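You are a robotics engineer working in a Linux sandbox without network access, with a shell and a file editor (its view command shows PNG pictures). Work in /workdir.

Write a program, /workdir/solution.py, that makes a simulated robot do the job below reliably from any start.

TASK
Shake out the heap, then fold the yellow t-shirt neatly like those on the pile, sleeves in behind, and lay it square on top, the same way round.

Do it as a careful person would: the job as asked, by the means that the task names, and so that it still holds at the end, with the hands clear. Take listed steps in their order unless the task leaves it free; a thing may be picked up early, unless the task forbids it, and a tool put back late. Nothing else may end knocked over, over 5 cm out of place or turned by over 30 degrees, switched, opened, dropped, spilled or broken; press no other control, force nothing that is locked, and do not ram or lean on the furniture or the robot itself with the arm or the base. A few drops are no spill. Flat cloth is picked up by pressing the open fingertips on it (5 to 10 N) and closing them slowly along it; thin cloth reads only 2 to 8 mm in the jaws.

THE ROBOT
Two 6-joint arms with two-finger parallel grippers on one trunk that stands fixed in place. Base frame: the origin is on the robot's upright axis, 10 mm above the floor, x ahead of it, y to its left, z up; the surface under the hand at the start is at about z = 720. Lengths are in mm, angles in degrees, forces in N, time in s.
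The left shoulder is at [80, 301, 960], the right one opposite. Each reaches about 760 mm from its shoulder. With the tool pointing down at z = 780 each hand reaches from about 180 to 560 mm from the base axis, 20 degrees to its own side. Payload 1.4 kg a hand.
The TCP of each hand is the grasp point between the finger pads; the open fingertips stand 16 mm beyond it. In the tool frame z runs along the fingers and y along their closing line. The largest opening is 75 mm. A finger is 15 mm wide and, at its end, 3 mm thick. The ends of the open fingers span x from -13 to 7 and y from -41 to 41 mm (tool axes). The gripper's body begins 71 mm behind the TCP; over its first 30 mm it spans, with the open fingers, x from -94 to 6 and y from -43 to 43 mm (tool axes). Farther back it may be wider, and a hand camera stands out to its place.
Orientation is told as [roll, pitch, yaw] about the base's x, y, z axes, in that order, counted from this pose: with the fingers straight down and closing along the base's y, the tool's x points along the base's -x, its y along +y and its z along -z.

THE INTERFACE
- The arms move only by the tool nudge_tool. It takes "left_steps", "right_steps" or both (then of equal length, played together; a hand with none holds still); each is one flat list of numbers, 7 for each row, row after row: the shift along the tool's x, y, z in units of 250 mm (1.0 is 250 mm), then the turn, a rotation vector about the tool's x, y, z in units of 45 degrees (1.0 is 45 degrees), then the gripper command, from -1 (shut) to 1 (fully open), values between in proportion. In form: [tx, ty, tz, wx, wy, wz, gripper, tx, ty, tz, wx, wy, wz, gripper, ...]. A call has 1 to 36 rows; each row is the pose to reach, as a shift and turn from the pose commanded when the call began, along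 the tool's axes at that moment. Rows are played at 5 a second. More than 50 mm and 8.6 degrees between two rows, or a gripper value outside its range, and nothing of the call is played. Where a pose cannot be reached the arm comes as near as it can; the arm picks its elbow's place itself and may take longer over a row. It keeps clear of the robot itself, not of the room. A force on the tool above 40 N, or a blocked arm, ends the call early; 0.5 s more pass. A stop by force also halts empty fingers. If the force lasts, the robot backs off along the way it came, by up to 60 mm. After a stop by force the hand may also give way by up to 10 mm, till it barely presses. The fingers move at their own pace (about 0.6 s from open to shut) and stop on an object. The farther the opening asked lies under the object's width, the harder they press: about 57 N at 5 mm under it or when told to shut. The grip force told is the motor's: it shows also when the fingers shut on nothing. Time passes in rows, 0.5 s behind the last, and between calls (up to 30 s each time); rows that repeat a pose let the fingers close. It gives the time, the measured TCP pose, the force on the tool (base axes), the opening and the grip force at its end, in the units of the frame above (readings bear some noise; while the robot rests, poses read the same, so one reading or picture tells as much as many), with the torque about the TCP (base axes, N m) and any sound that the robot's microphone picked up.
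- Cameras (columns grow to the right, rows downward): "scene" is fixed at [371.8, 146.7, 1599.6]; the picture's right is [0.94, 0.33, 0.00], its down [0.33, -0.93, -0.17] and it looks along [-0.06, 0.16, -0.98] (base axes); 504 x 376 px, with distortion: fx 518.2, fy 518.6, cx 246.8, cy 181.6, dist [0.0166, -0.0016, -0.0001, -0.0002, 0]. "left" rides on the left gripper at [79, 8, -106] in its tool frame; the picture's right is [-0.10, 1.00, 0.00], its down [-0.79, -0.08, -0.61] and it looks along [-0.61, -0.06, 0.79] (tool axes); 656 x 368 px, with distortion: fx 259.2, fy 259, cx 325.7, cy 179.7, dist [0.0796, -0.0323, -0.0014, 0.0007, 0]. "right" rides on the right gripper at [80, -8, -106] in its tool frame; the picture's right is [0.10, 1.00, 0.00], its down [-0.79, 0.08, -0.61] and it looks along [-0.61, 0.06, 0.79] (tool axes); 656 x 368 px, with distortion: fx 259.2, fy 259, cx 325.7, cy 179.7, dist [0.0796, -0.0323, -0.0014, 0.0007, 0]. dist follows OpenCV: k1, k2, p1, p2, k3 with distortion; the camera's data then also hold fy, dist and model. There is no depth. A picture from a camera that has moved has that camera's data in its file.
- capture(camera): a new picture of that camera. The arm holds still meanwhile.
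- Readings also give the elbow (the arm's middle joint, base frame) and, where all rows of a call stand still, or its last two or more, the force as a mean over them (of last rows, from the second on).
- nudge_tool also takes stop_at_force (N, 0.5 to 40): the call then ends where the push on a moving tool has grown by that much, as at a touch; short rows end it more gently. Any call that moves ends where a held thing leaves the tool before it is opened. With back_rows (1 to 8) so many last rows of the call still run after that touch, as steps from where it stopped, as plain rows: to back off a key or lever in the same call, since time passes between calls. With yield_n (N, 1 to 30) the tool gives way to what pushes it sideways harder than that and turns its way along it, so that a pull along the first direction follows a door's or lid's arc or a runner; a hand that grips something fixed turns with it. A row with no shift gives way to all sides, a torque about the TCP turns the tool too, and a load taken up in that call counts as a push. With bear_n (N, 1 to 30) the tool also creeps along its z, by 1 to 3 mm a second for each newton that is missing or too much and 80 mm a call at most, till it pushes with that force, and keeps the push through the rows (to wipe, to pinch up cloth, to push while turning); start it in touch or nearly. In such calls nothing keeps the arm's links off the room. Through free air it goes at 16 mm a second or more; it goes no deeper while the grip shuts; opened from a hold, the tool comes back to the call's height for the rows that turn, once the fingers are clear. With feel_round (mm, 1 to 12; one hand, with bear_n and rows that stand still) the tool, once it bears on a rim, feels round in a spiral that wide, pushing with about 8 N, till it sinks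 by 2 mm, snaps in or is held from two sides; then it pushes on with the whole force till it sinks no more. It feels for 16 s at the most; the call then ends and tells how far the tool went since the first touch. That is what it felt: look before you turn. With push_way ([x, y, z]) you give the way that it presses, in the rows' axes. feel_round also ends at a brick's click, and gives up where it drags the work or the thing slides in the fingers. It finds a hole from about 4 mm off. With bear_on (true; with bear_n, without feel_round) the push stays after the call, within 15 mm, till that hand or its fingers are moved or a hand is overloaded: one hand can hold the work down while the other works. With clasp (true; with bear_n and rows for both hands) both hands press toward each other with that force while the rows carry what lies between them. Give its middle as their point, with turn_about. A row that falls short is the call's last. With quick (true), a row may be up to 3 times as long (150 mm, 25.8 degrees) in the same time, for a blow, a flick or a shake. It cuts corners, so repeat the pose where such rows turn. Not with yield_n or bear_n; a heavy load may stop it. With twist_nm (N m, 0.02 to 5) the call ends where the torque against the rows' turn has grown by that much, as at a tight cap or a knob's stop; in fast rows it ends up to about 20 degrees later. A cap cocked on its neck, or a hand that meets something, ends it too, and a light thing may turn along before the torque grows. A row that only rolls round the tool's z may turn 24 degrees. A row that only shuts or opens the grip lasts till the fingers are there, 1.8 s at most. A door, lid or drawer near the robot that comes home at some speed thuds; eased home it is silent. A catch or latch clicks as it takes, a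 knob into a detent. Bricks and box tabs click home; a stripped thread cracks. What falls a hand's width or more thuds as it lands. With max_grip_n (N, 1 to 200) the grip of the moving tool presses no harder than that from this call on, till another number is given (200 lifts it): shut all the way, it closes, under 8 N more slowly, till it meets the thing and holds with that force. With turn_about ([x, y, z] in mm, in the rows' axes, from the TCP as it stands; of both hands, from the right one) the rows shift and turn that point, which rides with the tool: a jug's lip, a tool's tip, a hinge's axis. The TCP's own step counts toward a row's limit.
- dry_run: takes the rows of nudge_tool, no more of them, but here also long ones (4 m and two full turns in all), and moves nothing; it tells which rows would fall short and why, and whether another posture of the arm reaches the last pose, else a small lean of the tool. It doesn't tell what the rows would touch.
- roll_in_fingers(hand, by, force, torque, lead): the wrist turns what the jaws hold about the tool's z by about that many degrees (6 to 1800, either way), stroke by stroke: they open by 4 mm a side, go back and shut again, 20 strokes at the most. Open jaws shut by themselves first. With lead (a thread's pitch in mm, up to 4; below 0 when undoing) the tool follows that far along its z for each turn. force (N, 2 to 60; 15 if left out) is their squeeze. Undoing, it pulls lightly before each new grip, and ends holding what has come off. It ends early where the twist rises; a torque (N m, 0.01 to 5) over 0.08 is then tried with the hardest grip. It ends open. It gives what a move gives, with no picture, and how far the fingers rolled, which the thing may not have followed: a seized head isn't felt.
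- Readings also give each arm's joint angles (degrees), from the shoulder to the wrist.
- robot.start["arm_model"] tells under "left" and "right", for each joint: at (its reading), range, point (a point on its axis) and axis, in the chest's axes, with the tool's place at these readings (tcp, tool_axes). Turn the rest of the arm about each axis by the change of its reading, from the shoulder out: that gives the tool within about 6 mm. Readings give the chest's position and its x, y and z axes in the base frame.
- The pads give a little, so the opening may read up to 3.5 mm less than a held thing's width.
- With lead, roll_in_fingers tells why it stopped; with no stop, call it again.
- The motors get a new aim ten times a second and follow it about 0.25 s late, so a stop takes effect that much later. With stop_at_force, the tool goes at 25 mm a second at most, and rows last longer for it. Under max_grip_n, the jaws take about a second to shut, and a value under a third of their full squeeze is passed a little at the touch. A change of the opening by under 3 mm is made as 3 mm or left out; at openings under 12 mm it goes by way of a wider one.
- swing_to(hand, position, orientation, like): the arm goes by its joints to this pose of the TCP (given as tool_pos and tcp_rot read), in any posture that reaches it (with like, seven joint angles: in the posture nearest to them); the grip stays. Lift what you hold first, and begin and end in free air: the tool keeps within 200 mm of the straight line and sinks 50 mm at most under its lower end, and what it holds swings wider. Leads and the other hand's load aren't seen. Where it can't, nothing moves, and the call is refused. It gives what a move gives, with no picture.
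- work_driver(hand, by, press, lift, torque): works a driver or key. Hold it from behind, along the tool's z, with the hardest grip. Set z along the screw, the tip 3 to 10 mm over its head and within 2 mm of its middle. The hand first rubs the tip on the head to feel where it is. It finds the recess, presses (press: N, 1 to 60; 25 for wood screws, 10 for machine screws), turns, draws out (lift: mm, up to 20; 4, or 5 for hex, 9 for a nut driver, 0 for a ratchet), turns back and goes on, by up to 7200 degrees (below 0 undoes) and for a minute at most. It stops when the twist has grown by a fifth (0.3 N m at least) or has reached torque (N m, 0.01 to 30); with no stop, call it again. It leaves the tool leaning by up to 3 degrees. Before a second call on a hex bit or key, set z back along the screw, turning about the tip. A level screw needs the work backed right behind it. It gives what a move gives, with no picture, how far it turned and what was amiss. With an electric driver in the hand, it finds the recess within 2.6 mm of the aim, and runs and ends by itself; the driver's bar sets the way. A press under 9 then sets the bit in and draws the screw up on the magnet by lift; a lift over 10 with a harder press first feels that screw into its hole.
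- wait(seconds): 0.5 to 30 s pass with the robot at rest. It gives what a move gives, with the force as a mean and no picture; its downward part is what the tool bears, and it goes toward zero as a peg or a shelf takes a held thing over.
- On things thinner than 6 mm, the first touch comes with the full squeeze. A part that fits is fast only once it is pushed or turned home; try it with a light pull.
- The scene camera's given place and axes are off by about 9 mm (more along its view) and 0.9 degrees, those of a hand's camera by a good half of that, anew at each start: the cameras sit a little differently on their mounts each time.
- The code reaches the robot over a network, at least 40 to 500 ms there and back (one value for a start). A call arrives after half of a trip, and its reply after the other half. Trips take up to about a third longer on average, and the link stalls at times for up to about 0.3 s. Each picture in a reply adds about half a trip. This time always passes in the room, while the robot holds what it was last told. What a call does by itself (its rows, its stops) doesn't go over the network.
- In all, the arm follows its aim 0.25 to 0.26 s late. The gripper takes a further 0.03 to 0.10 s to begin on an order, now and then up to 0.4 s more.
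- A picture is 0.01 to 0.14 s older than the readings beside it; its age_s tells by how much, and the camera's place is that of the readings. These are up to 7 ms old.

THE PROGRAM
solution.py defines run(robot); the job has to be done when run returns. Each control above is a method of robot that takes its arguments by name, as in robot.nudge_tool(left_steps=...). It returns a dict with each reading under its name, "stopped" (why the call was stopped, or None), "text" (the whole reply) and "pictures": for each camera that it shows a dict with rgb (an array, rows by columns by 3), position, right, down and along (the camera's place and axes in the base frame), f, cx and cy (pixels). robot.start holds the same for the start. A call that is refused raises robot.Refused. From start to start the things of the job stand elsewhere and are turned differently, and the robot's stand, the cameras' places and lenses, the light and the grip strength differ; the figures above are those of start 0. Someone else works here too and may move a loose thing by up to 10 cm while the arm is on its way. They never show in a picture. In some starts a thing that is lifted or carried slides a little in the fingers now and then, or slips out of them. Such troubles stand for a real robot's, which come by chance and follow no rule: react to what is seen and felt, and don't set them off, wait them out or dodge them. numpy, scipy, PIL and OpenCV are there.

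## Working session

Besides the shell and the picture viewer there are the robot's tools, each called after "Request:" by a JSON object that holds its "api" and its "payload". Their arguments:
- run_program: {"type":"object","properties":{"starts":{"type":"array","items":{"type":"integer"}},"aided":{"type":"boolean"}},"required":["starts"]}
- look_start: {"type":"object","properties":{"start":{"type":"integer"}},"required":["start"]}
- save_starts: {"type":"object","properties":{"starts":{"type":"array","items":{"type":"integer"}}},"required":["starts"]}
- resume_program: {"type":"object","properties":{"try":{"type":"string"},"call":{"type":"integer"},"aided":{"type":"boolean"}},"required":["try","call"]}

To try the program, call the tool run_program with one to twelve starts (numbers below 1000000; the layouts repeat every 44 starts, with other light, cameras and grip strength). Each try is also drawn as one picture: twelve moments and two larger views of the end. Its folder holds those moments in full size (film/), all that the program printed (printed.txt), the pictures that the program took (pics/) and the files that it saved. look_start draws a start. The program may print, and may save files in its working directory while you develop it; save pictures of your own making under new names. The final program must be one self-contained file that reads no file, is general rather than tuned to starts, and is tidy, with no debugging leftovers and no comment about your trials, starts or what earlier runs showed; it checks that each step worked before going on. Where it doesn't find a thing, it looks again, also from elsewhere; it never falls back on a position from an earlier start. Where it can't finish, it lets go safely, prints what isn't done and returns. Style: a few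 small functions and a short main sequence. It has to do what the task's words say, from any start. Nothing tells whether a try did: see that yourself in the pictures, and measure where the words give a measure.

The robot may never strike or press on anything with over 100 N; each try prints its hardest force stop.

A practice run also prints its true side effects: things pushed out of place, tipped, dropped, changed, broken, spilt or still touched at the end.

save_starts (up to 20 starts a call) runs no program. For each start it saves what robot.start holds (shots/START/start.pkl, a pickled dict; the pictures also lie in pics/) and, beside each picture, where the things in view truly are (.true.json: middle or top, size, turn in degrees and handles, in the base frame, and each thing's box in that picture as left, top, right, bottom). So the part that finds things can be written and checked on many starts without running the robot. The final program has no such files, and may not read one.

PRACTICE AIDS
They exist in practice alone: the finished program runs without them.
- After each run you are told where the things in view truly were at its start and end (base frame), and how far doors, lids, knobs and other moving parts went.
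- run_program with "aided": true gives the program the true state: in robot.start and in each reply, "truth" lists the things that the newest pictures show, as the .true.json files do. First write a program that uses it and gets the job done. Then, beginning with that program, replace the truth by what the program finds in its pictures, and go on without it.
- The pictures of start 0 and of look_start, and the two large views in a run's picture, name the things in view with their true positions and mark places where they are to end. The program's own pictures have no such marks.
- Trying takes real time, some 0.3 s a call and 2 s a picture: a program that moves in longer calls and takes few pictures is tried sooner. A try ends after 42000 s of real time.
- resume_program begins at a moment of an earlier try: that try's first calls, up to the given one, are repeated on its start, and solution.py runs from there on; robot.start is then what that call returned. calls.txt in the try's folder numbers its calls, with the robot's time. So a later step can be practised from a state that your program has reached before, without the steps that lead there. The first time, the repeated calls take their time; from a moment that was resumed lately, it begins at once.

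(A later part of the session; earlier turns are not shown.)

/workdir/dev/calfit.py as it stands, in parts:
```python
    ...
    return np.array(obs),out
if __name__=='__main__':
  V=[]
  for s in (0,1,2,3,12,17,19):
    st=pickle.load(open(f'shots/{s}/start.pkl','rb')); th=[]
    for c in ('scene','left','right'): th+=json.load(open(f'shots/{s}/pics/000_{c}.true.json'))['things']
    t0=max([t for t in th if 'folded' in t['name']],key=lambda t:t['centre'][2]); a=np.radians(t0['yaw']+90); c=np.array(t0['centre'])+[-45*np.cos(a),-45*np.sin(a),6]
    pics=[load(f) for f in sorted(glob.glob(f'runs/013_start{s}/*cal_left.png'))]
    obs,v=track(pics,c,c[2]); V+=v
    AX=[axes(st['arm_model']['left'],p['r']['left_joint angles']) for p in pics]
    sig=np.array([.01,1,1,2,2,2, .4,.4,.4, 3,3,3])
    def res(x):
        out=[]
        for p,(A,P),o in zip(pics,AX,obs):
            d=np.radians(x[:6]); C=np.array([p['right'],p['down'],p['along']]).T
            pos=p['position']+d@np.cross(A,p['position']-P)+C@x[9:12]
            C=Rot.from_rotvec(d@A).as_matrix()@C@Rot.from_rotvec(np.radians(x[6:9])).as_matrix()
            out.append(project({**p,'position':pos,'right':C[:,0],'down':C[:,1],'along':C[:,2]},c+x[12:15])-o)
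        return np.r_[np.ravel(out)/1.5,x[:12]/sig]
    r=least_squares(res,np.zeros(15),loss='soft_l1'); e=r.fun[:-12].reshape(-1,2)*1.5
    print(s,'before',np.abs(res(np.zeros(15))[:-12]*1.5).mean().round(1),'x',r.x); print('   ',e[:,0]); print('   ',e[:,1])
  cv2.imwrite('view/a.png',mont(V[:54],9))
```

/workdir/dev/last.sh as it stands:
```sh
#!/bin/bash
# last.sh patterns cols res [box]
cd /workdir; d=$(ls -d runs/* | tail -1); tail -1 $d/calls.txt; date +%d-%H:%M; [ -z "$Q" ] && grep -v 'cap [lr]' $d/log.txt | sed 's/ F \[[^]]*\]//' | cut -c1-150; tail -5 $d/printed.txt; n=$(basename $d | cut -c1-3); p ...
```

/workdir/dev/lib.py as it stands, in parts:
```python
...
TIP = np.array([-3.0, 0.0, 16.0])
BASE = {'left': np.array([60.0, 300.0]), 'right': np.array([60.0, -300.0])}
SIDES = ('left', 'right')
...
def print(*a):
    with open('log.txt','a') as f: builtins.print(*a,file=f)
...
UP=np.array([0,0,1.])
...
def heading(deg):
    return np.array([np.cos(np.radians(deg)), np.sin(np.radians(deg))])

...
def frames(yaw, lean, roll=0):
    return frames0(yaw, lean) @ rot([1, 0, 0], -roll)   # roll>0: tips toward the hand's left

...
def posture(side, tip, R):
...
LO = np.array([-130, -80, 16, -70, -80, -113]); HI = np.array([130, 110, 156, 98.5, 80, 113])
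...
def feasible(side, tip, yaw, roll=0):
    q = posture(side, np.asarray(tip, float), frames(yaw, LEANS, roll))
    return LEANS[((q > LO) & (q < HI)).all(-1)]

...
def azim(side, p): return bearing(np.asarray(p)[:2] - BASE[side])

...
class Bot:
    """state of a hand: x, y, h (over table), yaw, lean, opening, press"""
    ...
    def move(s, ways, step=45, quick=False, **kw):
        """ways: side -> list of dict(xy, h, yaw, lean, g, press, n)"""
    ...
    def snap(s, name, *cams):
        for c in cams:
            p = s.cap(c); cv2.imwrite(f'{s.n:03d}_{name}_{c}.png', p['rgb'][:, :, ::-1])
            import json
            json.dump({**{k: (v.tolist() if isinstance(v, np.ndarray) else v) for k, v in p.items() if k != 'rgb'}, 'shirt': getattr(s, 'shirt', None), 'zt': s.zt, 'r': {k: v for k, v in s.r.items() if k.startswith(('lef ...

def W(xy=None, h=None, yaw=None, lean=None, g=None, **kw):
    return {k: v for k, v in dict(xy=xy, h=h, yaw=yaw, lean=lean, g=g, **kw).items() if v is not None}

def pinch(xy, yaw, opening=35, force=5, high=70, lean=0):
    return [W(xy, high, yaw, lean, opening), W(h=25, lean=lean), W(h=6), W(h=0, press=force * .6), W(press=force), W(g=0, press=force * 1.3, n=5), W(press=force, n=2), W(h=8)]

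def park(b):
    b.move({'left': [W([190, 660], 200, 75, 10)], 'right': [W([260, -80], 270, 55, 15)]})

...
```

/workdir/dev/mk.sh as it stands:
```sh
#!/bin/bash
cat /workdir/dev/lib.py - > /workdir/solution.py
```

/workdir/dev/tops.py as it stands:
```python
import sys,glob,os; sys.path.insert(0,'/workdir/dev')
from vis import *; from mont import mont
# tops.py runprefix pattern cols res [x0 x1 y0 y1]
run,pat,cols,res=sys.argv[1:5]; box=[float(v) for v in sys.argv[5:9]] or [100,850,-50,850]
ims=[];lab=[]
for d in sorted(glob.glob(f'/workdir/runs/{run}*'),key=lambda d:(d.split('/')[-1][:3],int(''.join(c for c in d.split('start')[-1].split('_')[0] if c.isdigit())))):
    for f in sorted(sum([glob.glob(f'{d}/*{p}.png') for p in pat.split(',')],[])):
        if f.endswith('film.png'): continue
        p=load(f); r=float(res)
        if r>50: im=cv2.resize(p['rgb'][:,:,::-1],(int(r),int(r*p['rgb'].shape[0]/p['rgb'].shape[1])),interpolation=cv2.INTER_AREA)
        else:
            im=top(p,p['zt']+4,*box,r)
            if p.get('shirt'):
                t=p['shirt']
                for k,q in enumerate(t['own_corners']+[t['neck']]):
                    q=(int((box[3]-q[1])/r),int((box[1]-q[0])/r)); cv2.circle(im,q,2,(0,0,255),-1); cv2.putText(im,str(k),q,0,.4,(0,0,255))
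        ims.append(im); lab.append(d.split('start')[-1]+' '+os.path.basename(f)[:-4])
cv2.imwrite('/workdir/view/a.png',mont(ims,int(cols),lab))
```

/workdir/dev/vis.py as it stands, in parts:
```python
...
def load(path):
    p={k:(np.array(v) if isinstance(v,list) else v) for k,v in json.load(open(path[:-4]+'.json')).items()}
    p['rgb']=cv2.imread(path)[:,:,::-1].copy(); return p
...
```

View /workdir/start0/pics/000_scene.png

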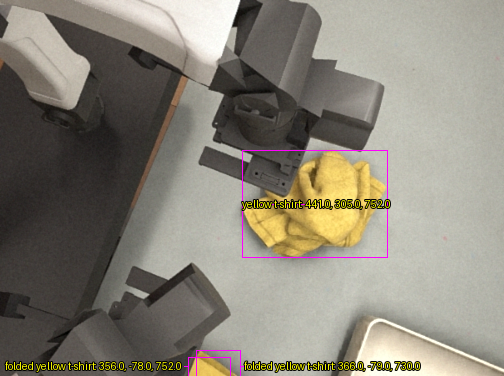

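View /workdir/view/a.png

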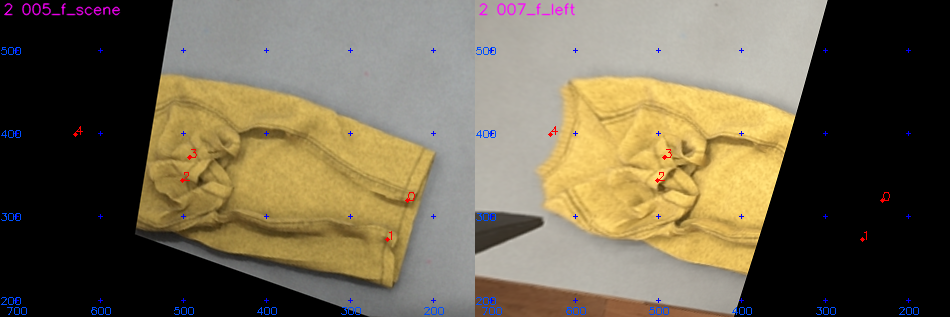

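```bash
cd /workdir; ls runs/024_start2 runs/025_start2 runs/026_start2 runs/027_start2; for r in 024 025 026 027; do echo "== $r"; f=$(ls runs/${r}_start2/*.py 2>/dev/null | head -1); [ -n "$f" ] && sed -n '/^def main/,$p' $f; done
```

```text
runs/024_start2:
010_f_scene.json
010_f_scene.png
015_f_scene.json
015_f_scene.png
020_f_scene.json
020_f_scene.png
calls.txt
film
film.png
log.txt
pics
printed.txt
solution.py

runs/025_start2:
007_f_scene.json
007_f_scene.png
calls.txt
film
film.png
log.txt
pics
printed.txt
solution.py

runs/026_start2:
005_f_scene.json
005_f_scene.png
calls.txt
film
film.png
log.txt
pics
printed.txt
solution.py

runs/027_start2:
007_f_scene.json
007_f_scene.png
013_f_scene.json
013_f_scene.png
023_f_scene.json
023_f_scene.png
calls.txt
film
film.png
log.txt
pics
printed.txt
solution.py
== 024
def main(robot):
    b=Bot(robot,733); c=b.own
    o=(c[0]+c[1])[:2]/2+[4,-3]; U=c[4][:2]-o; U/=np.linalg.norm(U); V=np.array([-U[1],U[0]])
    P=lambda u,v:o+u*U+v*V
    def carry(p,q,yaw=0,high=.5,op=32):
        r=np.linalg.norm(q-p)/2; e=(q-p)/r/2
        way=pinch(p,yaw,op,4,high=60)
        for t in (30,60,90,120,150): way.append(W(p+(q-p)*(1-np.cos(np.radians(t)))/2,8+high*r*np.sin(np.radians(t)),lean=0,step=30))
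        b.move({'left':way+[W(q,16,lean=0,n=2)]})
        b.move({'left':[W(q+4*e,14,g=24,n=2),W(q+45*e,12,step=20),W(h=70)]}); b.cap('scene')
    def look(): b.move({'left':[W([220,680],150,70,10)]}); b.snap('f','scene')
    carry(P(280,-195),P(280,3))
    carry(P(280,182),P(280,5))
    look()
    for k,sg in ((0,-1),(1,1)):
        if (b.own[k,:2]-o)@V*sg>60: carry(b.own[k,:2]+18*U-sg*18*V,P(18,sg*48),high=.7,op=28); look()
    b.move({'left':pinch(P(22,62),-10,42),'right':pinch(P(28,-64),70,42)})
    def pair(pts,**kw):
        b.move({'left':[W(P(u,64),h,-10,0) for u,h in pts],'right':[W(P(u,-64),h,66,38) for u,h in pts]},**kw)
    pair([(5,50),(-5,120),(-5,200),(50,185),(110,145),(150,95),(170,50)],step=30)
    b.move({a:[W(g=35,h=48,n=2),W(b.at[a][:2]+[20,0],50),W(h=110)] for a in SIDES})
    park(b); b.snap('f','scene')
== 025
def main(robot):
    b=Bot(robot,733); c=b.own
    p=np.array([440,368.])
    b.move({'left':[W(p,120,-60,0,75),W(h=40,lean=0),W(h=12,n=3)]})
    b.move({'left':[W(h=12,g=60,n=2),W(yaw=0,lean=0)]}); b.cap('scene')
    b.move({'left':[W(p+[-30,-60],yaw=60,lean=0),W(yaw=40,lean=0),W(g=75,h=13,n=2),W(h=100)]})
    park(b); b.snap('f','scene')
== 026
def main(robot):
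    b=Bot(robot,733); c=b.own
    p=np.array([405,305.]); q=np.array([350,280.])
    b.move({'left':[W(p,120,-65,0,75),W(h=40,lean=0),W(h=12,n=3)]})
    b.move({'left':[W(h=12,g=70,n=1),W(q,yaw=65,lean=0),W(yaw=55,lean=0),W(g=75,h=13,n=1),W(h=100)]})
    park(b); b.snap('f','scene')
== 027
def main(robot):
    b=Bot(robot,733); c=b.own
    o=(c[0]+c[1])[:2]/2+[4,-3]; U=c[4][:2]-o; U/=np.linalg.norm(U); V=np.array([-U[1],U[0]])
    P=lambda u,v:o+u*U+v*V
    def carry(u,v,v1,high=.6,op=30):
        p,q=P(u,v),P(u,v1); sg=np.sign(v)
        r=np.linalg.norm(q-p)/2; e=(q-p)/r/2
        b.move({'left':pinch(p,0,op,4,high=60)}); way=[]
        for t in (30,60,90,120,150,180): way.append(W(p+(q-p)*(1-np.cos(np.radians(t)))/2,8+t/15+high*r*np.sin(np.radians(t)),lean=0,roll=sg*min(55,t*.5),step=30))
        b.move({'left':way+[W(q+3*e,20,g=16,n=2,roll=sg*55),W(q+35*e,36,roll=sg*55,step=20),W(h=70,roll=sg*48)]})
        b.move({'left':[W(h=80)]},quick=True); b.cap('scene')
    def look(): b.move({'left':[W([220,680],150,70,10)]},quick=True,step=100); b.snap('f','scene')
    carry(55,-139,-42,.8); look()
    carry(280,-195,14); look()
    carry(55,141,42,.8)
    carry(280,182,0); look()
```

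```bash
cd /workdir; dev/mk.sh <<'E'
def main(robot):
    b=Bot(robot,733); c=b.own
    o=np.array([296,228.]); U=heading(73); V=heading(163)
    P=lambda u,v:o+u*U+v*V
    b.move({'left':[W(P(24,-62),150,-95,0)],'right':[W([250,150],150,70,35)]},quick=True,step=100)
    b.move({'left':pinch(P(24,-62),-100,36,4,lean=-25),'right':pinch(P(24,62),73,36,4,lean=38)})
    def pair(pts,**kw):
        b.move({'left':[W([385,y],h,-90,l) for y,h,l,r in pts],'right':[W([257,y],h,88,r) for y,h,l,r in pts]},**kw)
    pair([(200,60,-20,30),(100,130,-20,30),(10,170,-20,30)],step=30); b.snap('f','scene')
    pair([(70,190,0,10),(130,190,10,0),(190,160,25,-10),(240,110,40,-10),(280,50,45,-10)],step=30); b.snap('f','scene')
    b.move({a:[W(g=25,h=48,n=2),W(b.at[a][:2]+[0,25],60),W(h=120)] for a in SIDES})
    park(b); b.snap('f','scene')
E
```

```text
(no output)
```

Request:
{"api": "resume_program", "payload": {"try": "028_start2", "call": 56, "aided": true}}

```text
start 2: the program ran to its end; ended at 153 s after 10 calls; force stops 0; side effects: none; picture: runs/029_start2/film.png
truly, at the start (base frame, mm): yellow t-shirt middle [433.0, 175.0, 765.0], its own corners (two of the hem, then the upper outer ends) [[429.0, 96.0, 735.0], [428.0, 168.0, 734.0], [536.0, 213.0, 734.0], [351.0, 129.0, 734.0]], the middle of its top edge [465.0, 256.0, 738.0], 20% lying open; folded yellow t-shirt middle [338.0, -150.0, 764.0], turned -115.0 degrees; folded yellow t-shirt middle [348.0, -148.0, 743.0], turned -118.0 degrees
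truly, at the end (base frame, mm): yellow t-shirt middle [345.0, 269.0, 741.0], its own corners (two of the hem, then the upper outer ends) [[331.0, 74.0, 745.0], [288.0, 54.0, 743.0], [335.0, 334.0, 749.0], [364.0, 330.0, 749.0]], the middle of its top edge [371.0, 469.0, 735.0], 53% lying open; folded yellow t-shirt middle [338.0, -150.0, 764.0], turned -115.0 degrees; folded yellow t-shirt middle [348.0, -148.0, 743.0], turned -118.0 degrees
```

```bash
cd /workdir; dev/last.sh f_scene 3 1.2 150 550 -50 500
```

```text
66 152.4 s capture
04-01:52
[1] cap scene own [[319, 231, 753], [273, 255, 748], [343, 501, 749], [371, 493, 749], [399, 629, 736]] open 0.52 top 766.0
[2 t=135.9 w=2 n=8 over=1.6] l tip [364. 236. 887.] err [1. 3. 2.] g 75.0 
[2 t=135.9 w=2 n=8 over=1.6] r tip [252. 146. 893.] err [ -0. -10.   6.] g 34.8 
[3 t=140.2 w=20 n=16 over=1.1] l tip [365. 244. 745.] err [2. 5. 2.] g 2.0 
[3 t=140.2 w=20 n=16 over=1.1] r tip [247. 274. 757.] err [ 2. -1. 10.] g 2.8 
[4 t=142.7 w=34 n=12 over=0.1] l tip [387. 112. 871.] err [  2. 101. -35.] g 2.0 
[4 t=142.7 w=34 n=12 over=0.1] r tip [257. 110. 867.] err [ -1.  95. -39.] g 2.8 
     ! right hand out of reach, approached as far as the arm can: row 8 (row 8: the arm would meet the other arm; short by 9.0 mm and 0.0 degrees)
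[5] cap scene own [[367, 80, 854], [266, 108, 856], [335, 334, 749], [364, 330, 749], [371, 469, 735]] open 0.48 top 884.0
[6 t=144.4 w=46 n=14 over=-1.1] l tip [387. 126. 879.] err [   2. -148.   94.] g 2.0 
[6 t=144.4 w=46 n=14 over=-1.1] r tip [255. 106. 871.] err [  -2. -180.   80.] g 2.8 
     ! right hand out of reach, approached as far as the arm can: row 1 (row 1: the arm would meet the other arm; short by 17.0 mm and 5.0 degrees)
[7] cap scene own [[370, 90, 859], [265, 103, 861], [335, 334, 749], [364, 330, 749], [371, 469, 735]] open 0.48 top 892.0
[8 t=146.5 w=57 n=5 over=1.1] l tip [389. 115. 916.] err [   4. -184.   61.] g 25.2 
[8 t=146.5 w=57 n=5 over=1.1] r tip [255. 134. 823.] err [  0.  -4. -34.] g 25.0 
     ! left hand out of reach, approached as far as the arm can: row 4 (row 4: joint 4 at its end (1 is at the shoulder); short by 17.0 mm and 0.0 deg
[9 t=152.0 w=60 n=23 over=0.9] l tip [191. 663. 936.] err [ 0. -1.  0.] g 25.2 
[9 t=152.0 w=60 n=23 over=0.9] r tip [263. -73. 974.] err [ -0.   3. -31.] g 25.0 
[10] cap scene own [[331, 74, 745], [288, 54, 743], [335, 334, 749], [364, 330, 749], [371, 469, 735]] open 0.53 top 766.0
```

View /workdir/view/a.png

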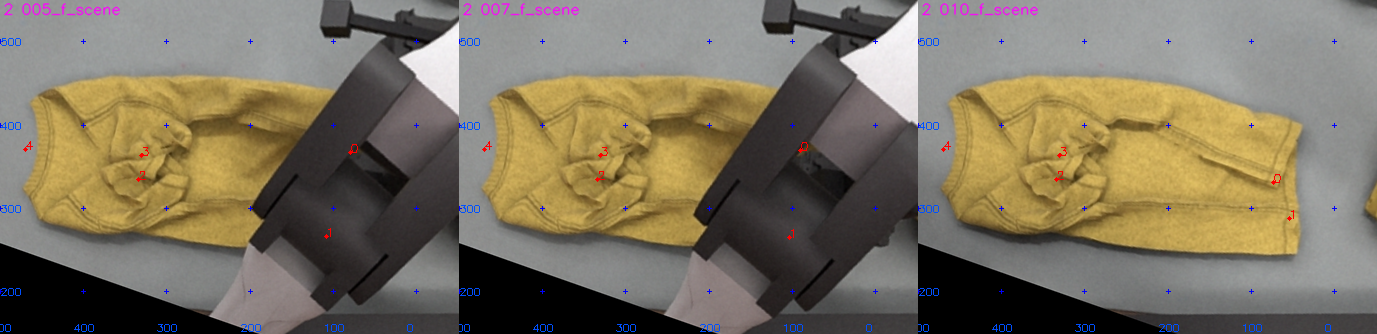

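```bash
cd /workdir; dev/mk.sh <<'E'
def main(robot):
    import json
    b=Bot(robot,730)
    b.move({'left':[W([380,380],260,-30,20,0)],'right':[W([350,-200],260,40,20,0)]})
    rng=np.random.default_rng(int(abs(robot.start['left_tool_pos'][0])*1000))
    out=[]
    while len(out)<500:
        c=np.array([rng.uniform(290,480),rng.uniform(-220,330)]); a=rng.uniform(-20,130); d=rng.uniform(100,200); h=rng.uniform(0,300)
        args={}; rec={}
        for s,sg in (('left',1),('right',-1)):
            p=np.r_[c+sg*d/2*heading(a),730+h]
            yaw=azim(s,p)+rng.uniform(-95,95); lean=rng.uniform(-25,45); roll=rng.uniform(-35,35)
            R=frames(yaw,lean,roll); q=posture(s,p,R)
            if not ((q>LO)&(q<HI)).all() or p[0]<230: break
            p0,R0=b.cmd[s]
            args[s+'_steps']=[float(v) for v in [*(R0.T@((p-R@TIP)-(p0-R0@TIP))/250),*(Rot.from_matrix(R0.T@R).as_rotvec(degrees=True)/45),-1]]
            rec[s]=[*p,yaw,lean,roll]
        else:
            try: rec['text']=robot.dry_run(**args)['text']
            except robot.Refused as e: rec['text']='REFUSED '+str(e)
            out.append(rec)
    json.dump(out,open('dry.json','w'))
E
```

```text
(no output)
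```

Request:
{"api": "run_program", "payload": {"starts": [0,1,2,3,4,5], "aided": true}}

```text
start 0: the program ran to its end; ended at 84 s after 502 calls; force stops 0; side effects: none; picture: runs/030_start0/film.png
truly, at the start (base frame, mm): yellow t-shirt middle [441.0, 305.0, 752.0], its own corners (two of the hem, then the upper outer ends) [[438.0, 384.0, 722.0], [445.0, 312.0, 722.0], [341.0, 258.0, 721.0], [519.0, 358.0, 721.0]], the middle of its top edge [416.0, 222.0, 725.0], 20% lying open; folded yellow t-shirt middle [356.0, -78.0, 752.0], turned -105.0 degrees; folded yellow t-shirt middle [366.0, -79.0, 730.0], turned -108.0 degrees
truly, at the end (base frame, mm): yellow t-shirt middle [441.0, 305.0, 752.0], its own corners (two of the hem, then the upper outer ends) [[438.0, 384.0, 722.0], [445.0, 312.0, 722.0], [341.0, 258.0, 721.0], [519.0, 358.0, 721.0]], the middle of its top edge [416.0, 222.0, 725.0], 20% lying open; folded yellow t-shirt middle [356.0, -78.0, 752.0], turned -105.0 degrees; folded yellow t-shirt middle [366.0, -79.0, 730.0], turned -108.0 degrees

start 1: the program ran to its end; ended at 91 s after 502 calls; force stops 0; side effects: none; picture: runs/030_start1/film.png
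truly, at the start (base frame, mm): yellow t-shirt middle [437.0, 291.0, 756.0], its own corners (two of the hem, then the upper outer ends) [[437.0, 370.0, 726.0], [442.0, 298.0, 726.0], [336.0, 248.0, 726.0], [517.0, 341.0, 726.0]], the middle of its top edge [409.0, 209.0, 730.0], 20% lying open; folded yellow t-shirt middle [367.0, -92.0, 756.0], turned -95.0 degrees; folded yellow t-shirt middle [377.0, -91.0, 735.0], turned -97.0 degrees
truly, at the end (base frame, mm): yellow t-shirt middle [437.0, 291.0, 756.0], its own corners (two of the hem, then the upper outer ends) [[437.0, 370.0, 726.0], [442.0, 298.0, 726.0], [336.0, 248.0, 726.0], [517.0, 341.0, 726.0]], the middle of its top edge [409.0, 209.0, 730.0], 20% lying open; folded yellow t-shirt middle [367.0, -92.0, 756.0], turned -95.0 degrees; folded yellow t-shirt middle [377.0, -91.0, 735.0], turned -97.0 degrees; laundry basket middle [683.0, -83.0, 767.0], turned -98.0 degrees

start 2: the program ran to its end; ended at 175 s after 502 calls; force stops 0; side effects: none; picture: runs/030_start2/film.png
truly, at the start (base frame, mm): yellow t-shirt middle [433.0, 175.0, 765.0], its own corners (two of the hem, then the upper outer ends) [[429.0, 96.0, 735.0], [428.0, 168.0, 734.0], [536.0, 213.0, 734.0], [351.0, 129.0, 734.0]], the middle of its top edge [465.0, 256.0, 738.0], 20% lying open; folded yellow t-shirt middle [338.0, -150.0, 764.0], turned -115.0 degrees; folded yellow t-shirt middle [348.0, -148.0, 743.0], turned -118.0 degrees
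truly, at the end (base frame, mm): yellow t-shirt middle [433.0, 175.0, 765.0], its own corners (two of the hem, then the upper outer ends) [[429.0, 96.0, 735.0], [428.0, 168.0, 734.0], [536.0, 213.0, 734.0], [351.0, 129.0, 734.0]], the middle of its top edge [465.0, 256.0, 738.0], 20% lying open; folded yellow t-shirt middle [338.0, -150.0, 764.0], turned -115.0 degrees; folded yellow t-shirt middle [348.0, -148.0, 743.0], turned -118.0 degrees; laundry basket middle [664.0, -180.0, 776.0], turned -96.0 degrees

start 3: the program ran to its end; ended at 66 s after 502 calls; force stops 0; side effects: none; picture: runs/030_start3/film.png
truly, at the start (base frame, mm): yellow t-shirt middle [459.0, 178.0, 757.0], its own corners (two of the hem, then the upper outer ends) [[459.0, 257.0, 726.0], [464.0, 184.0, 726.0], [358.0, 134.0, 726.0], [539.0, 227.0, 726.0]], the middle of its top edge [431.0, 95.0, 730.0], 20% lying open; folded yellow t-shirt middle [391.0, -192.0, 756.0], turned -77.0 degrees; folded yellow t-shirt middle [401.0, -181.0, 735.0], turned -80.0 degrees
truly, at the end (base frame, mm): yellow t-shirt middle [459.0, 178.0, 757.0], its own corners (two of the hem, then the upper outer ends) [[459.0, 257.0, 726.0], [464.0, 184.0, 726.0], [358.0, 134.0, 726.0], [539.0, 227.0, 726.0]], the middle of its top edge [431.0, 95.0, 730.0], 20% lying open; folded yellow t-shirt middle [391.0, -192.0, 756.0], turned -77.0 degrees; folded yellow t-shirt middle [401.0, -181.0, 735.0], turned -80.0 degrees; laundry basket middle [695.0, -147.0, 767.0], turned -93.0 degrees

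start 4: the program ran to its end; ended at 249 s after 502 calls; force stops 0; side effects: none; picture: runs/030_start4/film.png
truly, at the start (base frame, mm): yellow t-shirt middle [438.0, 285.0, 759.0], its own corners (two of the hem, then the upper outer ends) [[433.0, 364.0, 729.0], [442.0, 292.0, 729.0], [340.0, 235.0, 728.0], [514.0, 340.0, 728.0]], the middle of its top edge [416.0, 201.0, 732.0], 20% lying open; folded yellow t-shirt middle [342.0, -133.0, 758.0], turned -87.0 degrees; folded yellow t-shirt middle [353.0, -128.0, 737.0], turned -90.0 degrees
truly, at the end (base frame, mm): yellow t-shirt middle [438.0, 285.0, 759.0], its own corners (two of the hem, then the upper outer ends) [[433.0, 364.0, 729.0], [442.0, 292.0, 729.0], [340.0, 235.0, 728.0], [514.0, 340.0, 728.0]], the middle of its top edge [416.0, 201.0, 732.0], 20% lying open; folded yellow t-shirt middle [342.0, -133.0, 758.0], turned -87.0 degrees; folded yellow t-shirt middle [353.0, -128.0, 737.0], turned -90.0 degrees

start 5: the program ran to its end; ended at 37 s after 502 calls; force stops 0; side effects: none; picture: runs/030_start5/film.png
truly, at the start (base frame, mm): yellow t-shirt middle [407.0, 230.0, 769.0], its own corners (two of the hem, then the upper outer ends) [[403.0, 309.0, 739.0], [412.0, 237.0, 739.0], [309.0, 182.0, 739.0], [484.0, 285.0, 739.0]], the middle of its top edge [384.0, 147.0, 743.0], 20% lying open; folded yellow t-shirt middle [347.0, -103.0, 769.0], turned -89.0 degrees; folded yellow t-shirt middle [357.0, -99.0, 748.0], turned -91.0 degrees
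truly, at the end (base frame, mm): yellow t-shirt middle [407.0, 230.0, 769.0], its own corners (two of the hem, then the upper outer ends) [[403.0, 309.0, 739.0], [412.0, 237.0, 739.0], [309.0, 182.0, 739.0], [484.0, 285.0, 739.0]], the middle of its top edge [384.0, 147.0, 743.0], 20% lying open; folded yellow t-shirt middle [347.0, -103.0, 769.0], turned -89.0 degrees; folded yellow t-shirt middle [357.0, -99.0, 748.0], turned -91.0 degrees; laundry basket middle [646.0, -125.0, 780.0], turned -90.0 degrees
```

```bash
cd /workdir; python3 - <<'E'
import json,glob,re,collections
D=sum([json.load(open(f)) for f in glob.glob('runs/030*/dry.json')],[])
print(len(D))
c=collections.Counter(re.sub(r'[-\d.]+','#',d['text'])[:200] for d in D)
for k,v in c.most_common(14): print(v,k)
E
```

```text
3000
2142 every row is in reach
534 left hand would fall short: row # (row #: the arm would meet the other arm; short by # mm and # degrees; another posture of the arm reaches the last pose)
right hand would fall short: row # (row #: th
141 left hand would fall short: row # (row #: the arm would meet the other arm; short by # mm and # degrees; another posture of the arm reaches the last pose)
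77 right hand would fall short: row # (row #: the arm would meet the robot's body; short by # mm and # degrees; no clear posture reaches the last pose from here; it does with the tool turned by [#, #, #]
46 left hand would fall short: row # (row #: the arm would meet the other arm; short by # mm and # degrees; no clear posture reaches the last pose from here; it does with the tool turned by [#, #, #] deg
31 right hand would fall short: row # (row #: the arm would meet the other arm; short by # mm and # degrees; another posture of the arm reaches the last pose)
17 left hand would fall short: row # (row #: the arm would meet the robot's body; short by # mm and # degrees; no clear posture reaches the last pose from here; it does with the tool turned by [#, #, #] 
7 right hand would fall short: row # (row #: the arm would meet the robot's body; short by # mm and # degrees; no clear posture reaches the last pose from here)
2 right hand would fall short: row # (row #: the arm would meet the other arm; short by # mm and # degrees; no clear posture reaches the last pose from here; it does with the tool turned by [#, #, #] de
2 right hand would fall short: row # (row #: the arm would meet the robot's body; short by # mm and # degrees; another posture of the arm reaches the last pose)
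1 left hand would fall short: row # (row #: the arm would meet the robot's body; short by # mm and # degrees; another posture of the arm reaches the last pose)
```

```bash
cd /workdir; cat > dev/colfit.py <<'E'
import json,glob,re,sys,builtins
sys.path.insert(0,'dev')
from lib import *
print=builtins.print
from scipy.optimize import least_squares
np.set_printoptions(precision=0,linewidth=150)
D=sum([json.load(open(f)) for f in glob.glob('runs/030*/dry.json')],[])
home={'left':(np.array([385,377,992.]),frames(-30,20)),'right':(np.array([354,-196,992.]),frames(40,20))}
def pose(s,d,t):
    p0,R0=home[s]; p=np.array(d[s][:3]); R=frames(*d[s][3:])
    Rt=R0@Rot.from_rotvec(Rot.from_matrix(R0.T@R).as_rotvec()*t).as_matrix()
    return (p0-R0@TIP)*(1-t)+t*(p-R@TIP)+Rt@TIP,Rt
def chain(s,p,R):
    az,sh,el=np.radians(posture(s,p,R))[:3]; o=np.array([np.cos(az),np.sin(az),0])
    j2=np.r_[BASE[s],960]+20*o; j3=j2+264*(np.sin(sh)*o+np.cos(sh)*UP); j4=j3+252.2*(np.sin(sh+el)*o+np.cos(sh+el)*UP)
    return [j2,j3,j4,p-R@(TIP+[44,0,166.3])]
S=[];Y=[]
for d in D:
    if 'body' in d['text']: continue
    if 'every row' in d['text']: ts=[(1,1)]
    else:
        m=re.search(r'(left|right) hand would.*?short by ([\d.]+) mm and ([\d.]+)',d['text']); s=m[1]
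        p,R=pose(s,d,1); L=np.linalg.norm(p-R@TIP-home[s][0]+home[s][1]@TIP); ts=[(1-float(m[2])/L,0)]
    for t,y in ts:
        P=[pose(s,d,t) for s in SIDES]; S.append([np.vstack([p,R.T,chain(s,p,R)]) for s,(p,R) in zip(SIDES,P)]); Y.append(y)
S=np.array(S);Y=np.array(Y)
x0=np.array([[0,0,-20,15],[-5,0,-60,25],[-30,0,-105,45],[-70,0,-105,40],[-44,0,-145,45],[79,8,-125,30],[30,0,-150,25]],float).ravel().tolist()+[45,45,35,35,45]
x0=np.array(x0)
def balls(x,A,sg):
    T=x[:-5].reshape(-1,4); C=A[:,:1]+np.einsum('kj,nji->nki',T[:,:3]*[1,sg,1],A[:,1:4])
    j3,j4,j5=A[:,5],A[:,6],A[:,7]
    C=np.concatenate([C,np.stack([j5,j4,j4*.75+j3*.25,(j4+j3)/2,j4*.25+j3*.75,j3],1)],1)
    return C,np.r_[T[:,3],x[-5],x[-4],x[-3],x[-2],x[-2],x[-1]]
def gap(x,soft=0):
    (A,r),(B,_)=balls(x,S[:,0],1),balls(x,S[:,1],-1)
    d=(np.linalg.norm(A[:,:,None]-B[:,None],axis=-1)-r[:,None]-r).reshape(len(A),-1)
    return d.min(1) if not soft else -soft*np.log(np.exp(-d/soft).sum(1))
def res(x,soft):
    g=gap(x,soft); return np.r_[np.where(Y==1,np.minimum(g,0),np.where(g>0,g*.35,g))/3,(x-x0)/15]
x=x0
for soft in (4,0):
    x=least_squares(res,x,args=(soft,),loss='soft_l1',max_nfev=40).x
g=gap(x); print(x[:-5].reshape(-1,4),x[-5:]); print(np.percentile(g[Y==0],[1,5,25,50,75,95,99]),np.percentile(g[Y==1],[0,.5,1,2,5,10]))
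np.save('dev/balls.npy',x)
E
time python3 dev/colfit.py
```

```text
[[   0.  -20.   -2.   22.]
 [ -46.   44.  -23.   12.]
 [  13.  -13.  -79.   10.]
 [ -89.  -42.  -46.    8.]
 [ -51.  -64. -203.    7.]
 [  95.   -5. -119.   -0.]
 [  27.    7. -127.    6.]] [62. 21.  3. 32. 84.]
[-16.  -8.   2.  10.  19.  32.  45.] [-95. -49. -28.  -5.   2.  10.]
real	0m45.273s
user	0m42.763s
sys	0m8.301s
```

```bash
cd /workdir; python3 - <<'E'
import json,glob,re
D=sum([json.load(open(f)) for f in glob.glob('runs/030*/dry.json')],[])
n=0
for d in D:
    if 'other arm' in d['text']:
        print(re.findall(r'(left|right) hand would.*?short by ([\d.]+) mm and ([\d.]+)',d['text']),[round(v) for v in d['left']],[round(v) for v in d['right']]); n+=1
        if n>12: break
import pickle
st=pickle.load(open('shots/0/start.pkl','rb')); print(st['arm_model']['left'])
E
```

```text
[('right', '32.0', '8.0')] [450, 38, 795, 40, -4, -26] [318, -54, 795, -1, 38, -30]
[('left', '78.0', '11.0'), ('right', '74.0', '12.0')] [311, 145, 821, -27, -16, 27] [377, 26, 821, 4, 32, -18]
[('left', '139.0', '26.0'), ('right', '79.0', '28.0')] [478, -44, 768, 50, -23, -14] [334, -21, 768, 138, -18, 14]
[('left', '6.0', '2.0')] [426, 248, 873, -94, -1, 22] [341, 155, 873, -22, 28, 24]
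[('left', '68.0', '8.0'), ('right', '14.0', '5.0')] [428, -38, 877, 23, 38, -14] [366, -158, 877, 81, -7, -9]
[('left', '26.0', '3.0'), ('right', '39.0', '6.0')] [368, 160, 739, -73, 27, 20] [263, 156, 739, -16, -22, 8]
[('left', '195.0', '15.0'), ('right', '38.0', '7.0')] [408, -49, 738, -60, 3, 27] [239, -2, 738, 85, -22, -23]
[('left', '35.0', '5.0'), ('right', '10.0', '4.0')] [344, 12, 838, -97, 31, 27] [271, -65, 838, 116, 9, 30]
[('left', '161.0', '23.0'), ('right', '133.0', '10.0')] [471, 56, 731, -78, -12, 19] [353, 61, 731, 51, -3, -14]
[('left', '69.0', '6.0'), ('right', '14.0', '4.0')] [484, -28, 901, -7, 37, 9] [329, -107, 901, 45, -8, 16]
[('left', '85.0', '16.0'), ('right', '8.0', '6.0')] [283, -120, 948, -130, -2, 26] [346, -207, 948, 47, 9, -31]
[('left', '38.0', '8.0'), ('right', '12.0', '3.0')] [305, 58, 945, -107, 21, 31] [342, -43, 945, 78, 2, -28]
[('left', '99.0', '17.0'), ('right', '107.0', '14.0')] [435, 172, 765, 5, 31, 32] [352, 109, 765, 86, 3, -16]
{'at': [-2.2, 0.78, 0.0, 101.27, 77.97, 89.78, -2.62], 'range': [[-148.0, 173.0], [-88.0, 118.0], [0.0, 0.0], [2.0, 175.0], [-88.0, 88.0], [2.0, 178.0], [-118.0, 118.0]], 'point': [[60.0, 300.0, -40.9], [80.0, 300.7, 0.0], [80.0, 300.7, 0.0], [83.6, 300.9, 264.0], [335.5, 310.6, 271.5], [375.0, 312.1, 197.5], [335.5, 310.5, 162.2]], 'axis': [[0.0, 0.0, -1.0], [-0.0385, 0.9993, 0.0], [0.0, 0.0, 0.0], [-0.0385, 0.9993, 0.0], [-0.0385, 0.9993, 0.0], [0.9993, 0.0385, -0.0003], [0.0002, 0.0038, 1.0]], 'slides': [False, False, False, False, False, False, False], 'tcp': [291.5, 310.3, 31.2], 'tool_axes': [[-1.0, 0.0072, 0.0001], [0.0072, 1.0, -0.0038], [-0.0002, -0.0038, -1.0]]}
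```

View /workdir/runs/029_start2/film.png

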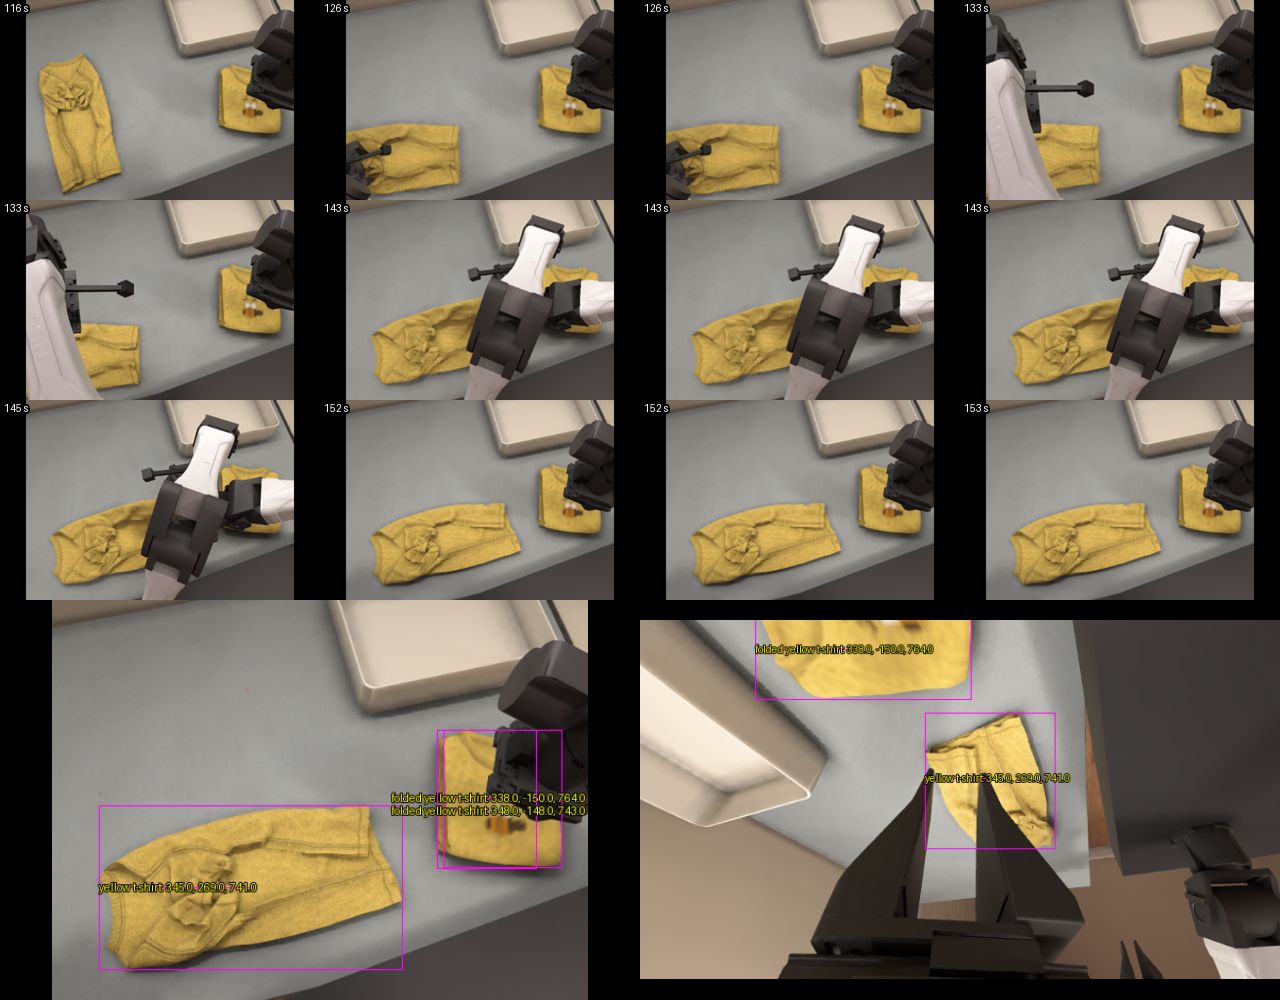

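```bash
cd /workdir; python3 - <<'E'
s=open('dev/colfit.py').read()
a=s.index("S=[];Y=[]"); 
s=s[:a]+'''
if __name__=='__main__':
  S=[];Y=[]
  for d in D:
    if 'body' in d['text']: continue
    for t in (.6,.75,.88,1):
        P=[pose(s,d,t) for s in SIDES]; S.append([np.vstack([p,R.T,chain(s,p,R)]) for s,(p,R) in zip(SIDES,P)])
    Y.append('every row' in d['text'])
  S=np.array(S);Y=np.array(Y)
x0=np.array([[-3,0,-20,15],[-20,0,-55,25],[-25,0,-105,40],[-70,0,-105,40],[-44,0,-145,40],[85,8,-130,22],[35,0,-130,15]],float).ravel().tolist()+[40,45,40,40,45]
x0=np.array(x0)
def balls(x,A,sg):
    T=x[:-5].reshape(-1,4); C=A[:,:1]+np.einsum('kj,nji->nki',T[:,:3]*[1,sg,1],A[:,1:4])
    j3,j4,j5=A[:,5],A[:,6],A[:,7]
    C=np.concatenate([C,np.stack([j5,j4,j4*.75+j3*.25,(j4+j3)/2,j4*.25+j3*.75,j3],1)],1)
    return C,np.r_[T[:,3],x[-5],x[-4],x[-3],x[-2],x[-2],x[-1]]
def balls2(x,A,sg):
    C,r=balls(x[:-2],A,sg); j2,j4,j5=A[:,4],A[:,6],A[:,7]
    n=np.cross(UP,j5-j2); n/=np.linalg.norm(n,axis=1)[:,None]; ax=np.cross(j5-j4,n)/74
    return np.concatenate([C,(j5+ax*x[-2])[:,None]],1),np.r_[r,x[-1]]
x0=np.r_[x0,40,30]
def gap(x,S):
    (A,r),(B,_)=balls2(x,S[:,0],1),balls2(x,S[:,1],-1)
    return (np.linalg.norm(A[:,:,None]-B[:,None],axis=-1)-r[:,None]-r).reshape(len(A),-1).min(1)
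def clearance(L,R):
    x=np.load('/workdir/dev/balls.npy')
    P=[(np.array(v[:3],float)+[0,0,730],frames(*v[3:])) for v in (L,R)]
    return gap(x,np.array([[np.vstack([p,R.T,chain(s,p,R)]) for s,(p,R) in zip(SIDES,P)]]))[0]
if __name__=='__main__':
  g=gap(x0,S).reshape(-1,4).min(1); keep=abs(g-20)<70; S2=S[np.repeat(keep,4)]; Y2=Y[keep]
  def res(x):
    g=gap(x,S2).reshape(-1,4).min(1); return np.r_[np.sqrt(2*np.logaddexp(0,np.where(Y2,-g,g)/3)),(x-x0)/15]
  x=least_squares(res,x0,loss='soft_l1',f_scale=3,max_nfev=60).x
  g=gap(x,S).reshape(-1,4).min(1); print(x[:-7].reshape(-1,4),x[-7:]); print(np.percentile(g[Y==0],[75,90,95,99,100]),np.percentile(g[Y==1],[0,.5,1,2,5,10]),((g>0)==Y).mean())
  np.save('dev/balls.npy',x)
'''
open('dev/colfit.py','w').write(s)
E
time python3 dev/colfit.py
```

```text
[[  -2.   -0.  -20.   14.]
 [ -22.   -0.  -54.    7.]
 [ -37.  -30. -123.    9.]
 [ -88.  -26. -121.    8.]
 [ -49.   27. -173.   31.]
 [  84.   12. -143.   13.]
 [  37.    1. -131.   13.]] [31. 49. 39. 24. 69. 72. 31.]
[-10.  -3.   2.  12.  42.] [-78. -44. -31.  -5.   4.  12.] 0.9611380985426787
real	1m42.613s
user	1m39.475s
sys	0m8.176s
```

```bash
cd /workdir; cat > /tmp/q.py <<'E'
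import sys; sys.path.insert(0,'dev')
from colfit import *
def rng(s,x,y,h,yaw,roll=0):
    f=feasible(s,[x,y,730+h],yaw,roll); return (int(f.min()),int(f.max())) if len(f) else None
print(clearance((387,112,141,-90,-20),(257,110,137,88,30)))
for y,h in ((250,0),(110,140),(10,170),(130,190),(200,150),(280,50),(360,50)):
    print(y,h,'L',rng('left',385,y,h,-90),'R',rng('right',257,y,h,88))
    for l in (-20,0,20,40):
        print('   ',l,[int(clearance((385,y,h,-90,l),(257,y,h,88,r))) for r in (0,15,30,45,60)])
E
python3 /tmp/q.py
```

```text
3.619472231422982
250 0 L (-30, 55) R (22, 86)
    -20 [45, 32, 32, 43, 50]
    0 [37, 25, 41, 42, 49]
    20 [38, 32, 36, 53, 78]
    40 [10, 30, 59, 81, 102]
110 140 L (-26, 80) R (-1, 85)
    -20 [-66, -35, 1, 4, 29]
    0 [-30, -2, 8, 28, 49]
    20 [-20, 11, 24, 53, 73]
    40 [0, 14, 45, 75, 102]
10 170 L (-3, 90) R (-12, 85)
    -20 [-53, -48, -23, -14, 12]
    0 [-32, -8, -5, 23, 49]
    20 [-14, 2, 19, 51, 66]
    40 [3, 7, 46, 70, 102]
130 190 L (-18, 80) R (8, 90)
    -20 [-64, -34, -10, -10, 24]
    0 [-38, -12, 0, 19, 49]
    20 [-12, 1, 14, 53, 74]
    40 [-9, 4, 45, 76, 102]
200 150 L (-30, 67) R (18, 91)
    -20 [-26, -36, 0, 10, 31]
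    0 [0, -14, 11, 23, 49]
    20 [5, 9, 15, 53, 77]
    40 [-18, 5, 39, 79, 102]
280 50 L (-30, 48) R (30, 92)
    -20 [38, 24, 22, 37, 49]
    0 [45, 34, 34, 41, 49]
    20 [25, 7, 37, 53, 78]
    40 [-8, 12, 55, 81, 102]
360 50 L (-30, 30) R (49, 100)
    -20 [65, 56, 46, 36, 48]
    0 [66, 38, 9, 37, 49]
    20 [41, -4, 5, 53, 78]
    40 [-7, -31, 23, 87, 102]
```

```bash
cd /workdir
dev/mk.sh <<'E'
def main(robot):
    b=Bot(robot,733); c=b.own
    o=np.array([296,228.]); U=heading(73); V=heading(163)
    P=lambda u,v:o+u*U+v*V
    b.move({'left':[W(P(24,-62),150,-95,0)],'right':[W([250,150],150,70,35)]},quick=True,step=100)
    b.move({'left':pinch(P(10,-62),-100,36,4,lean=-20),'right':pinch(P(12,62),73,36,4,lean=40)})
    def pair(pts,**kw):
        b.move({'left':[W([385,y],h,-90,l) for y,h,l,r in pts],'right':[W([257,y],h,88,r) for y,h,l,r in pts]},**kw)
    pair([(200,60,0,42),(100,130,15,42),(10,170,15,42)],step=30); b.snap('f','scene')
    pair([(70,190,15,42),(130,190,15,42),(190,160,25,42),(240,110,40,35),(300,50,42,30)],step=30); b.snap('f','scene')
    b.move({a:[W(g=25,h=48,n=2),W(b.at[a][:2]+[0,25],60),W(h=120)] for a in SIDES})
    park(b); b.snap('f','scene')
E
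```

```text
(no output)
```

Request:
{"api": "resume_program", "payload": {"try": "028_start2", "call": 56, "aided": true}}

```text
start 2: the program ran to its end; ended at 156 s after 10 calls; force stops 0; side effects: none; picture: runs/031_start2/film.png
truly, at the start (base frame, mm): yellow t-shirt middle [433.0, 175.0, 765.0], its own corners (two of the hem, then the upper outer ends) [[429.0, 96.0, 735.0], [428.0, 168.0, 734.0], [536.0, 213.0, 734.0], [351.0, 129.0, 734.0]], the middle of its top edge [465.0, 256.0, 738.0], 20% lying open; folded yellow t-shirt middle [338.0, -150.0, 764.0], turned -115.0 degrees; folded yellow t-shirt middle [348.0, -148.0, 743.0], turned -118.0 degrees
truly, at the end (base frame, mm): yellow t-shirt middle [380.0, 213.0, 747.0], its own corners (two of the hem, then the upper outer ends) [[384.0, 261.0, 785.0], [420.0, 51.0, 735.0], [362.0, 235.0, 745.0], [392.0, 227.0, 744.0]], the middle of its top edge [418.0, 361.0, 736.0], 35% lying open; folded yellow t-shirt middle [338.0, -150.0, 764.0], turned -115.0 degrees; folded yellow t-shirt middle [348.0, -148.0, 743.0], turned -118.0 degrees
```

```bash
cd /workdir; dev/last.sh f_scene 3 1.2 150 550 -50 500
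```

```text
66 155.5 s capture
04-02:00
[1] cap scene own [[319, 231, 753], [273, 255, 748], [343, 501, 749], [371, 493, 749], [399, 629, 736]] open 0.52 top 766.0
[2 t=135.9 w=2 n=8 over=1.6] l tip [364. 236. 886.] err [2. 3. 2.] g 75.0 
[2 t=135.9 w=2 n=8 over=1.6] r tip [252. 147. 893.] err [ 0. -9.  6.] g 34.8 
[3 t=139.8 w=16 n=15 over=0.9] l tip [360. 231. 744.] err [1. 6. 1.] g 2.0 
[3 t=139.8 w=16 n=15 over=0.9] r tip [241. 258. 754.] err [-1. -5.  6.] g 0.0 
[4 t=143.1 w=32 n=12 over=0.9] l tip [387.   8. 907.] err [2. 3. 0.] g 2.0 
[4 t=143.1 w=32 n=12 over=0.9] r tip [257.  15. 910.] err [ 0. -1.  5.] g 0.0 
[5] cap scene own [[365, -11, 884], [344, -12, 791], [364, 232, 749], [392, 224, 749], [418, 361, 736]] open 0.41 top 920.0
[6 t=147.2 w=55 n=14 over=1.3] l tip [388. 295. 789.] err [3. 1. 4.] g 2.0 
[6 t=147.2 w=55 n=14 over=1.3] r tip [256. 301. 799.] err [-1. -5.  8.] g 0.0 
[7] cap scene own [[384, 272, 792], [409, 55, 735], [364, 238, 746], [393, 230, 745], [418, 361, 736]] open 0.34 top 802.0
[8 t=149.7 w=73 n=5 over=1.5] l tip [386. 320. 856.] err [1. 1. 1.] g 25.2 
[8 t=149.7 w=73 n=5 over=1.5] r tip [258. 325. 865.] err [ 1. -6.  3.] g 25.2 
[9 t=155.2 w=76 n=23 over=0.9] l tip [194. 666. 942.] err [3. 1. 6.] g 25.2 
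[9 t=155.2 w=76 n=23 over=0.9] r tip [ 262.  -80. 1008.] err [-1. -5.  4.] g 25.2 
[10] cap scene own [[384, 261, 785], [420, 51, 735], [362, 235, 745], [392, 227, 744], [418, 361, 736]] open 0.35 top 799.0
```

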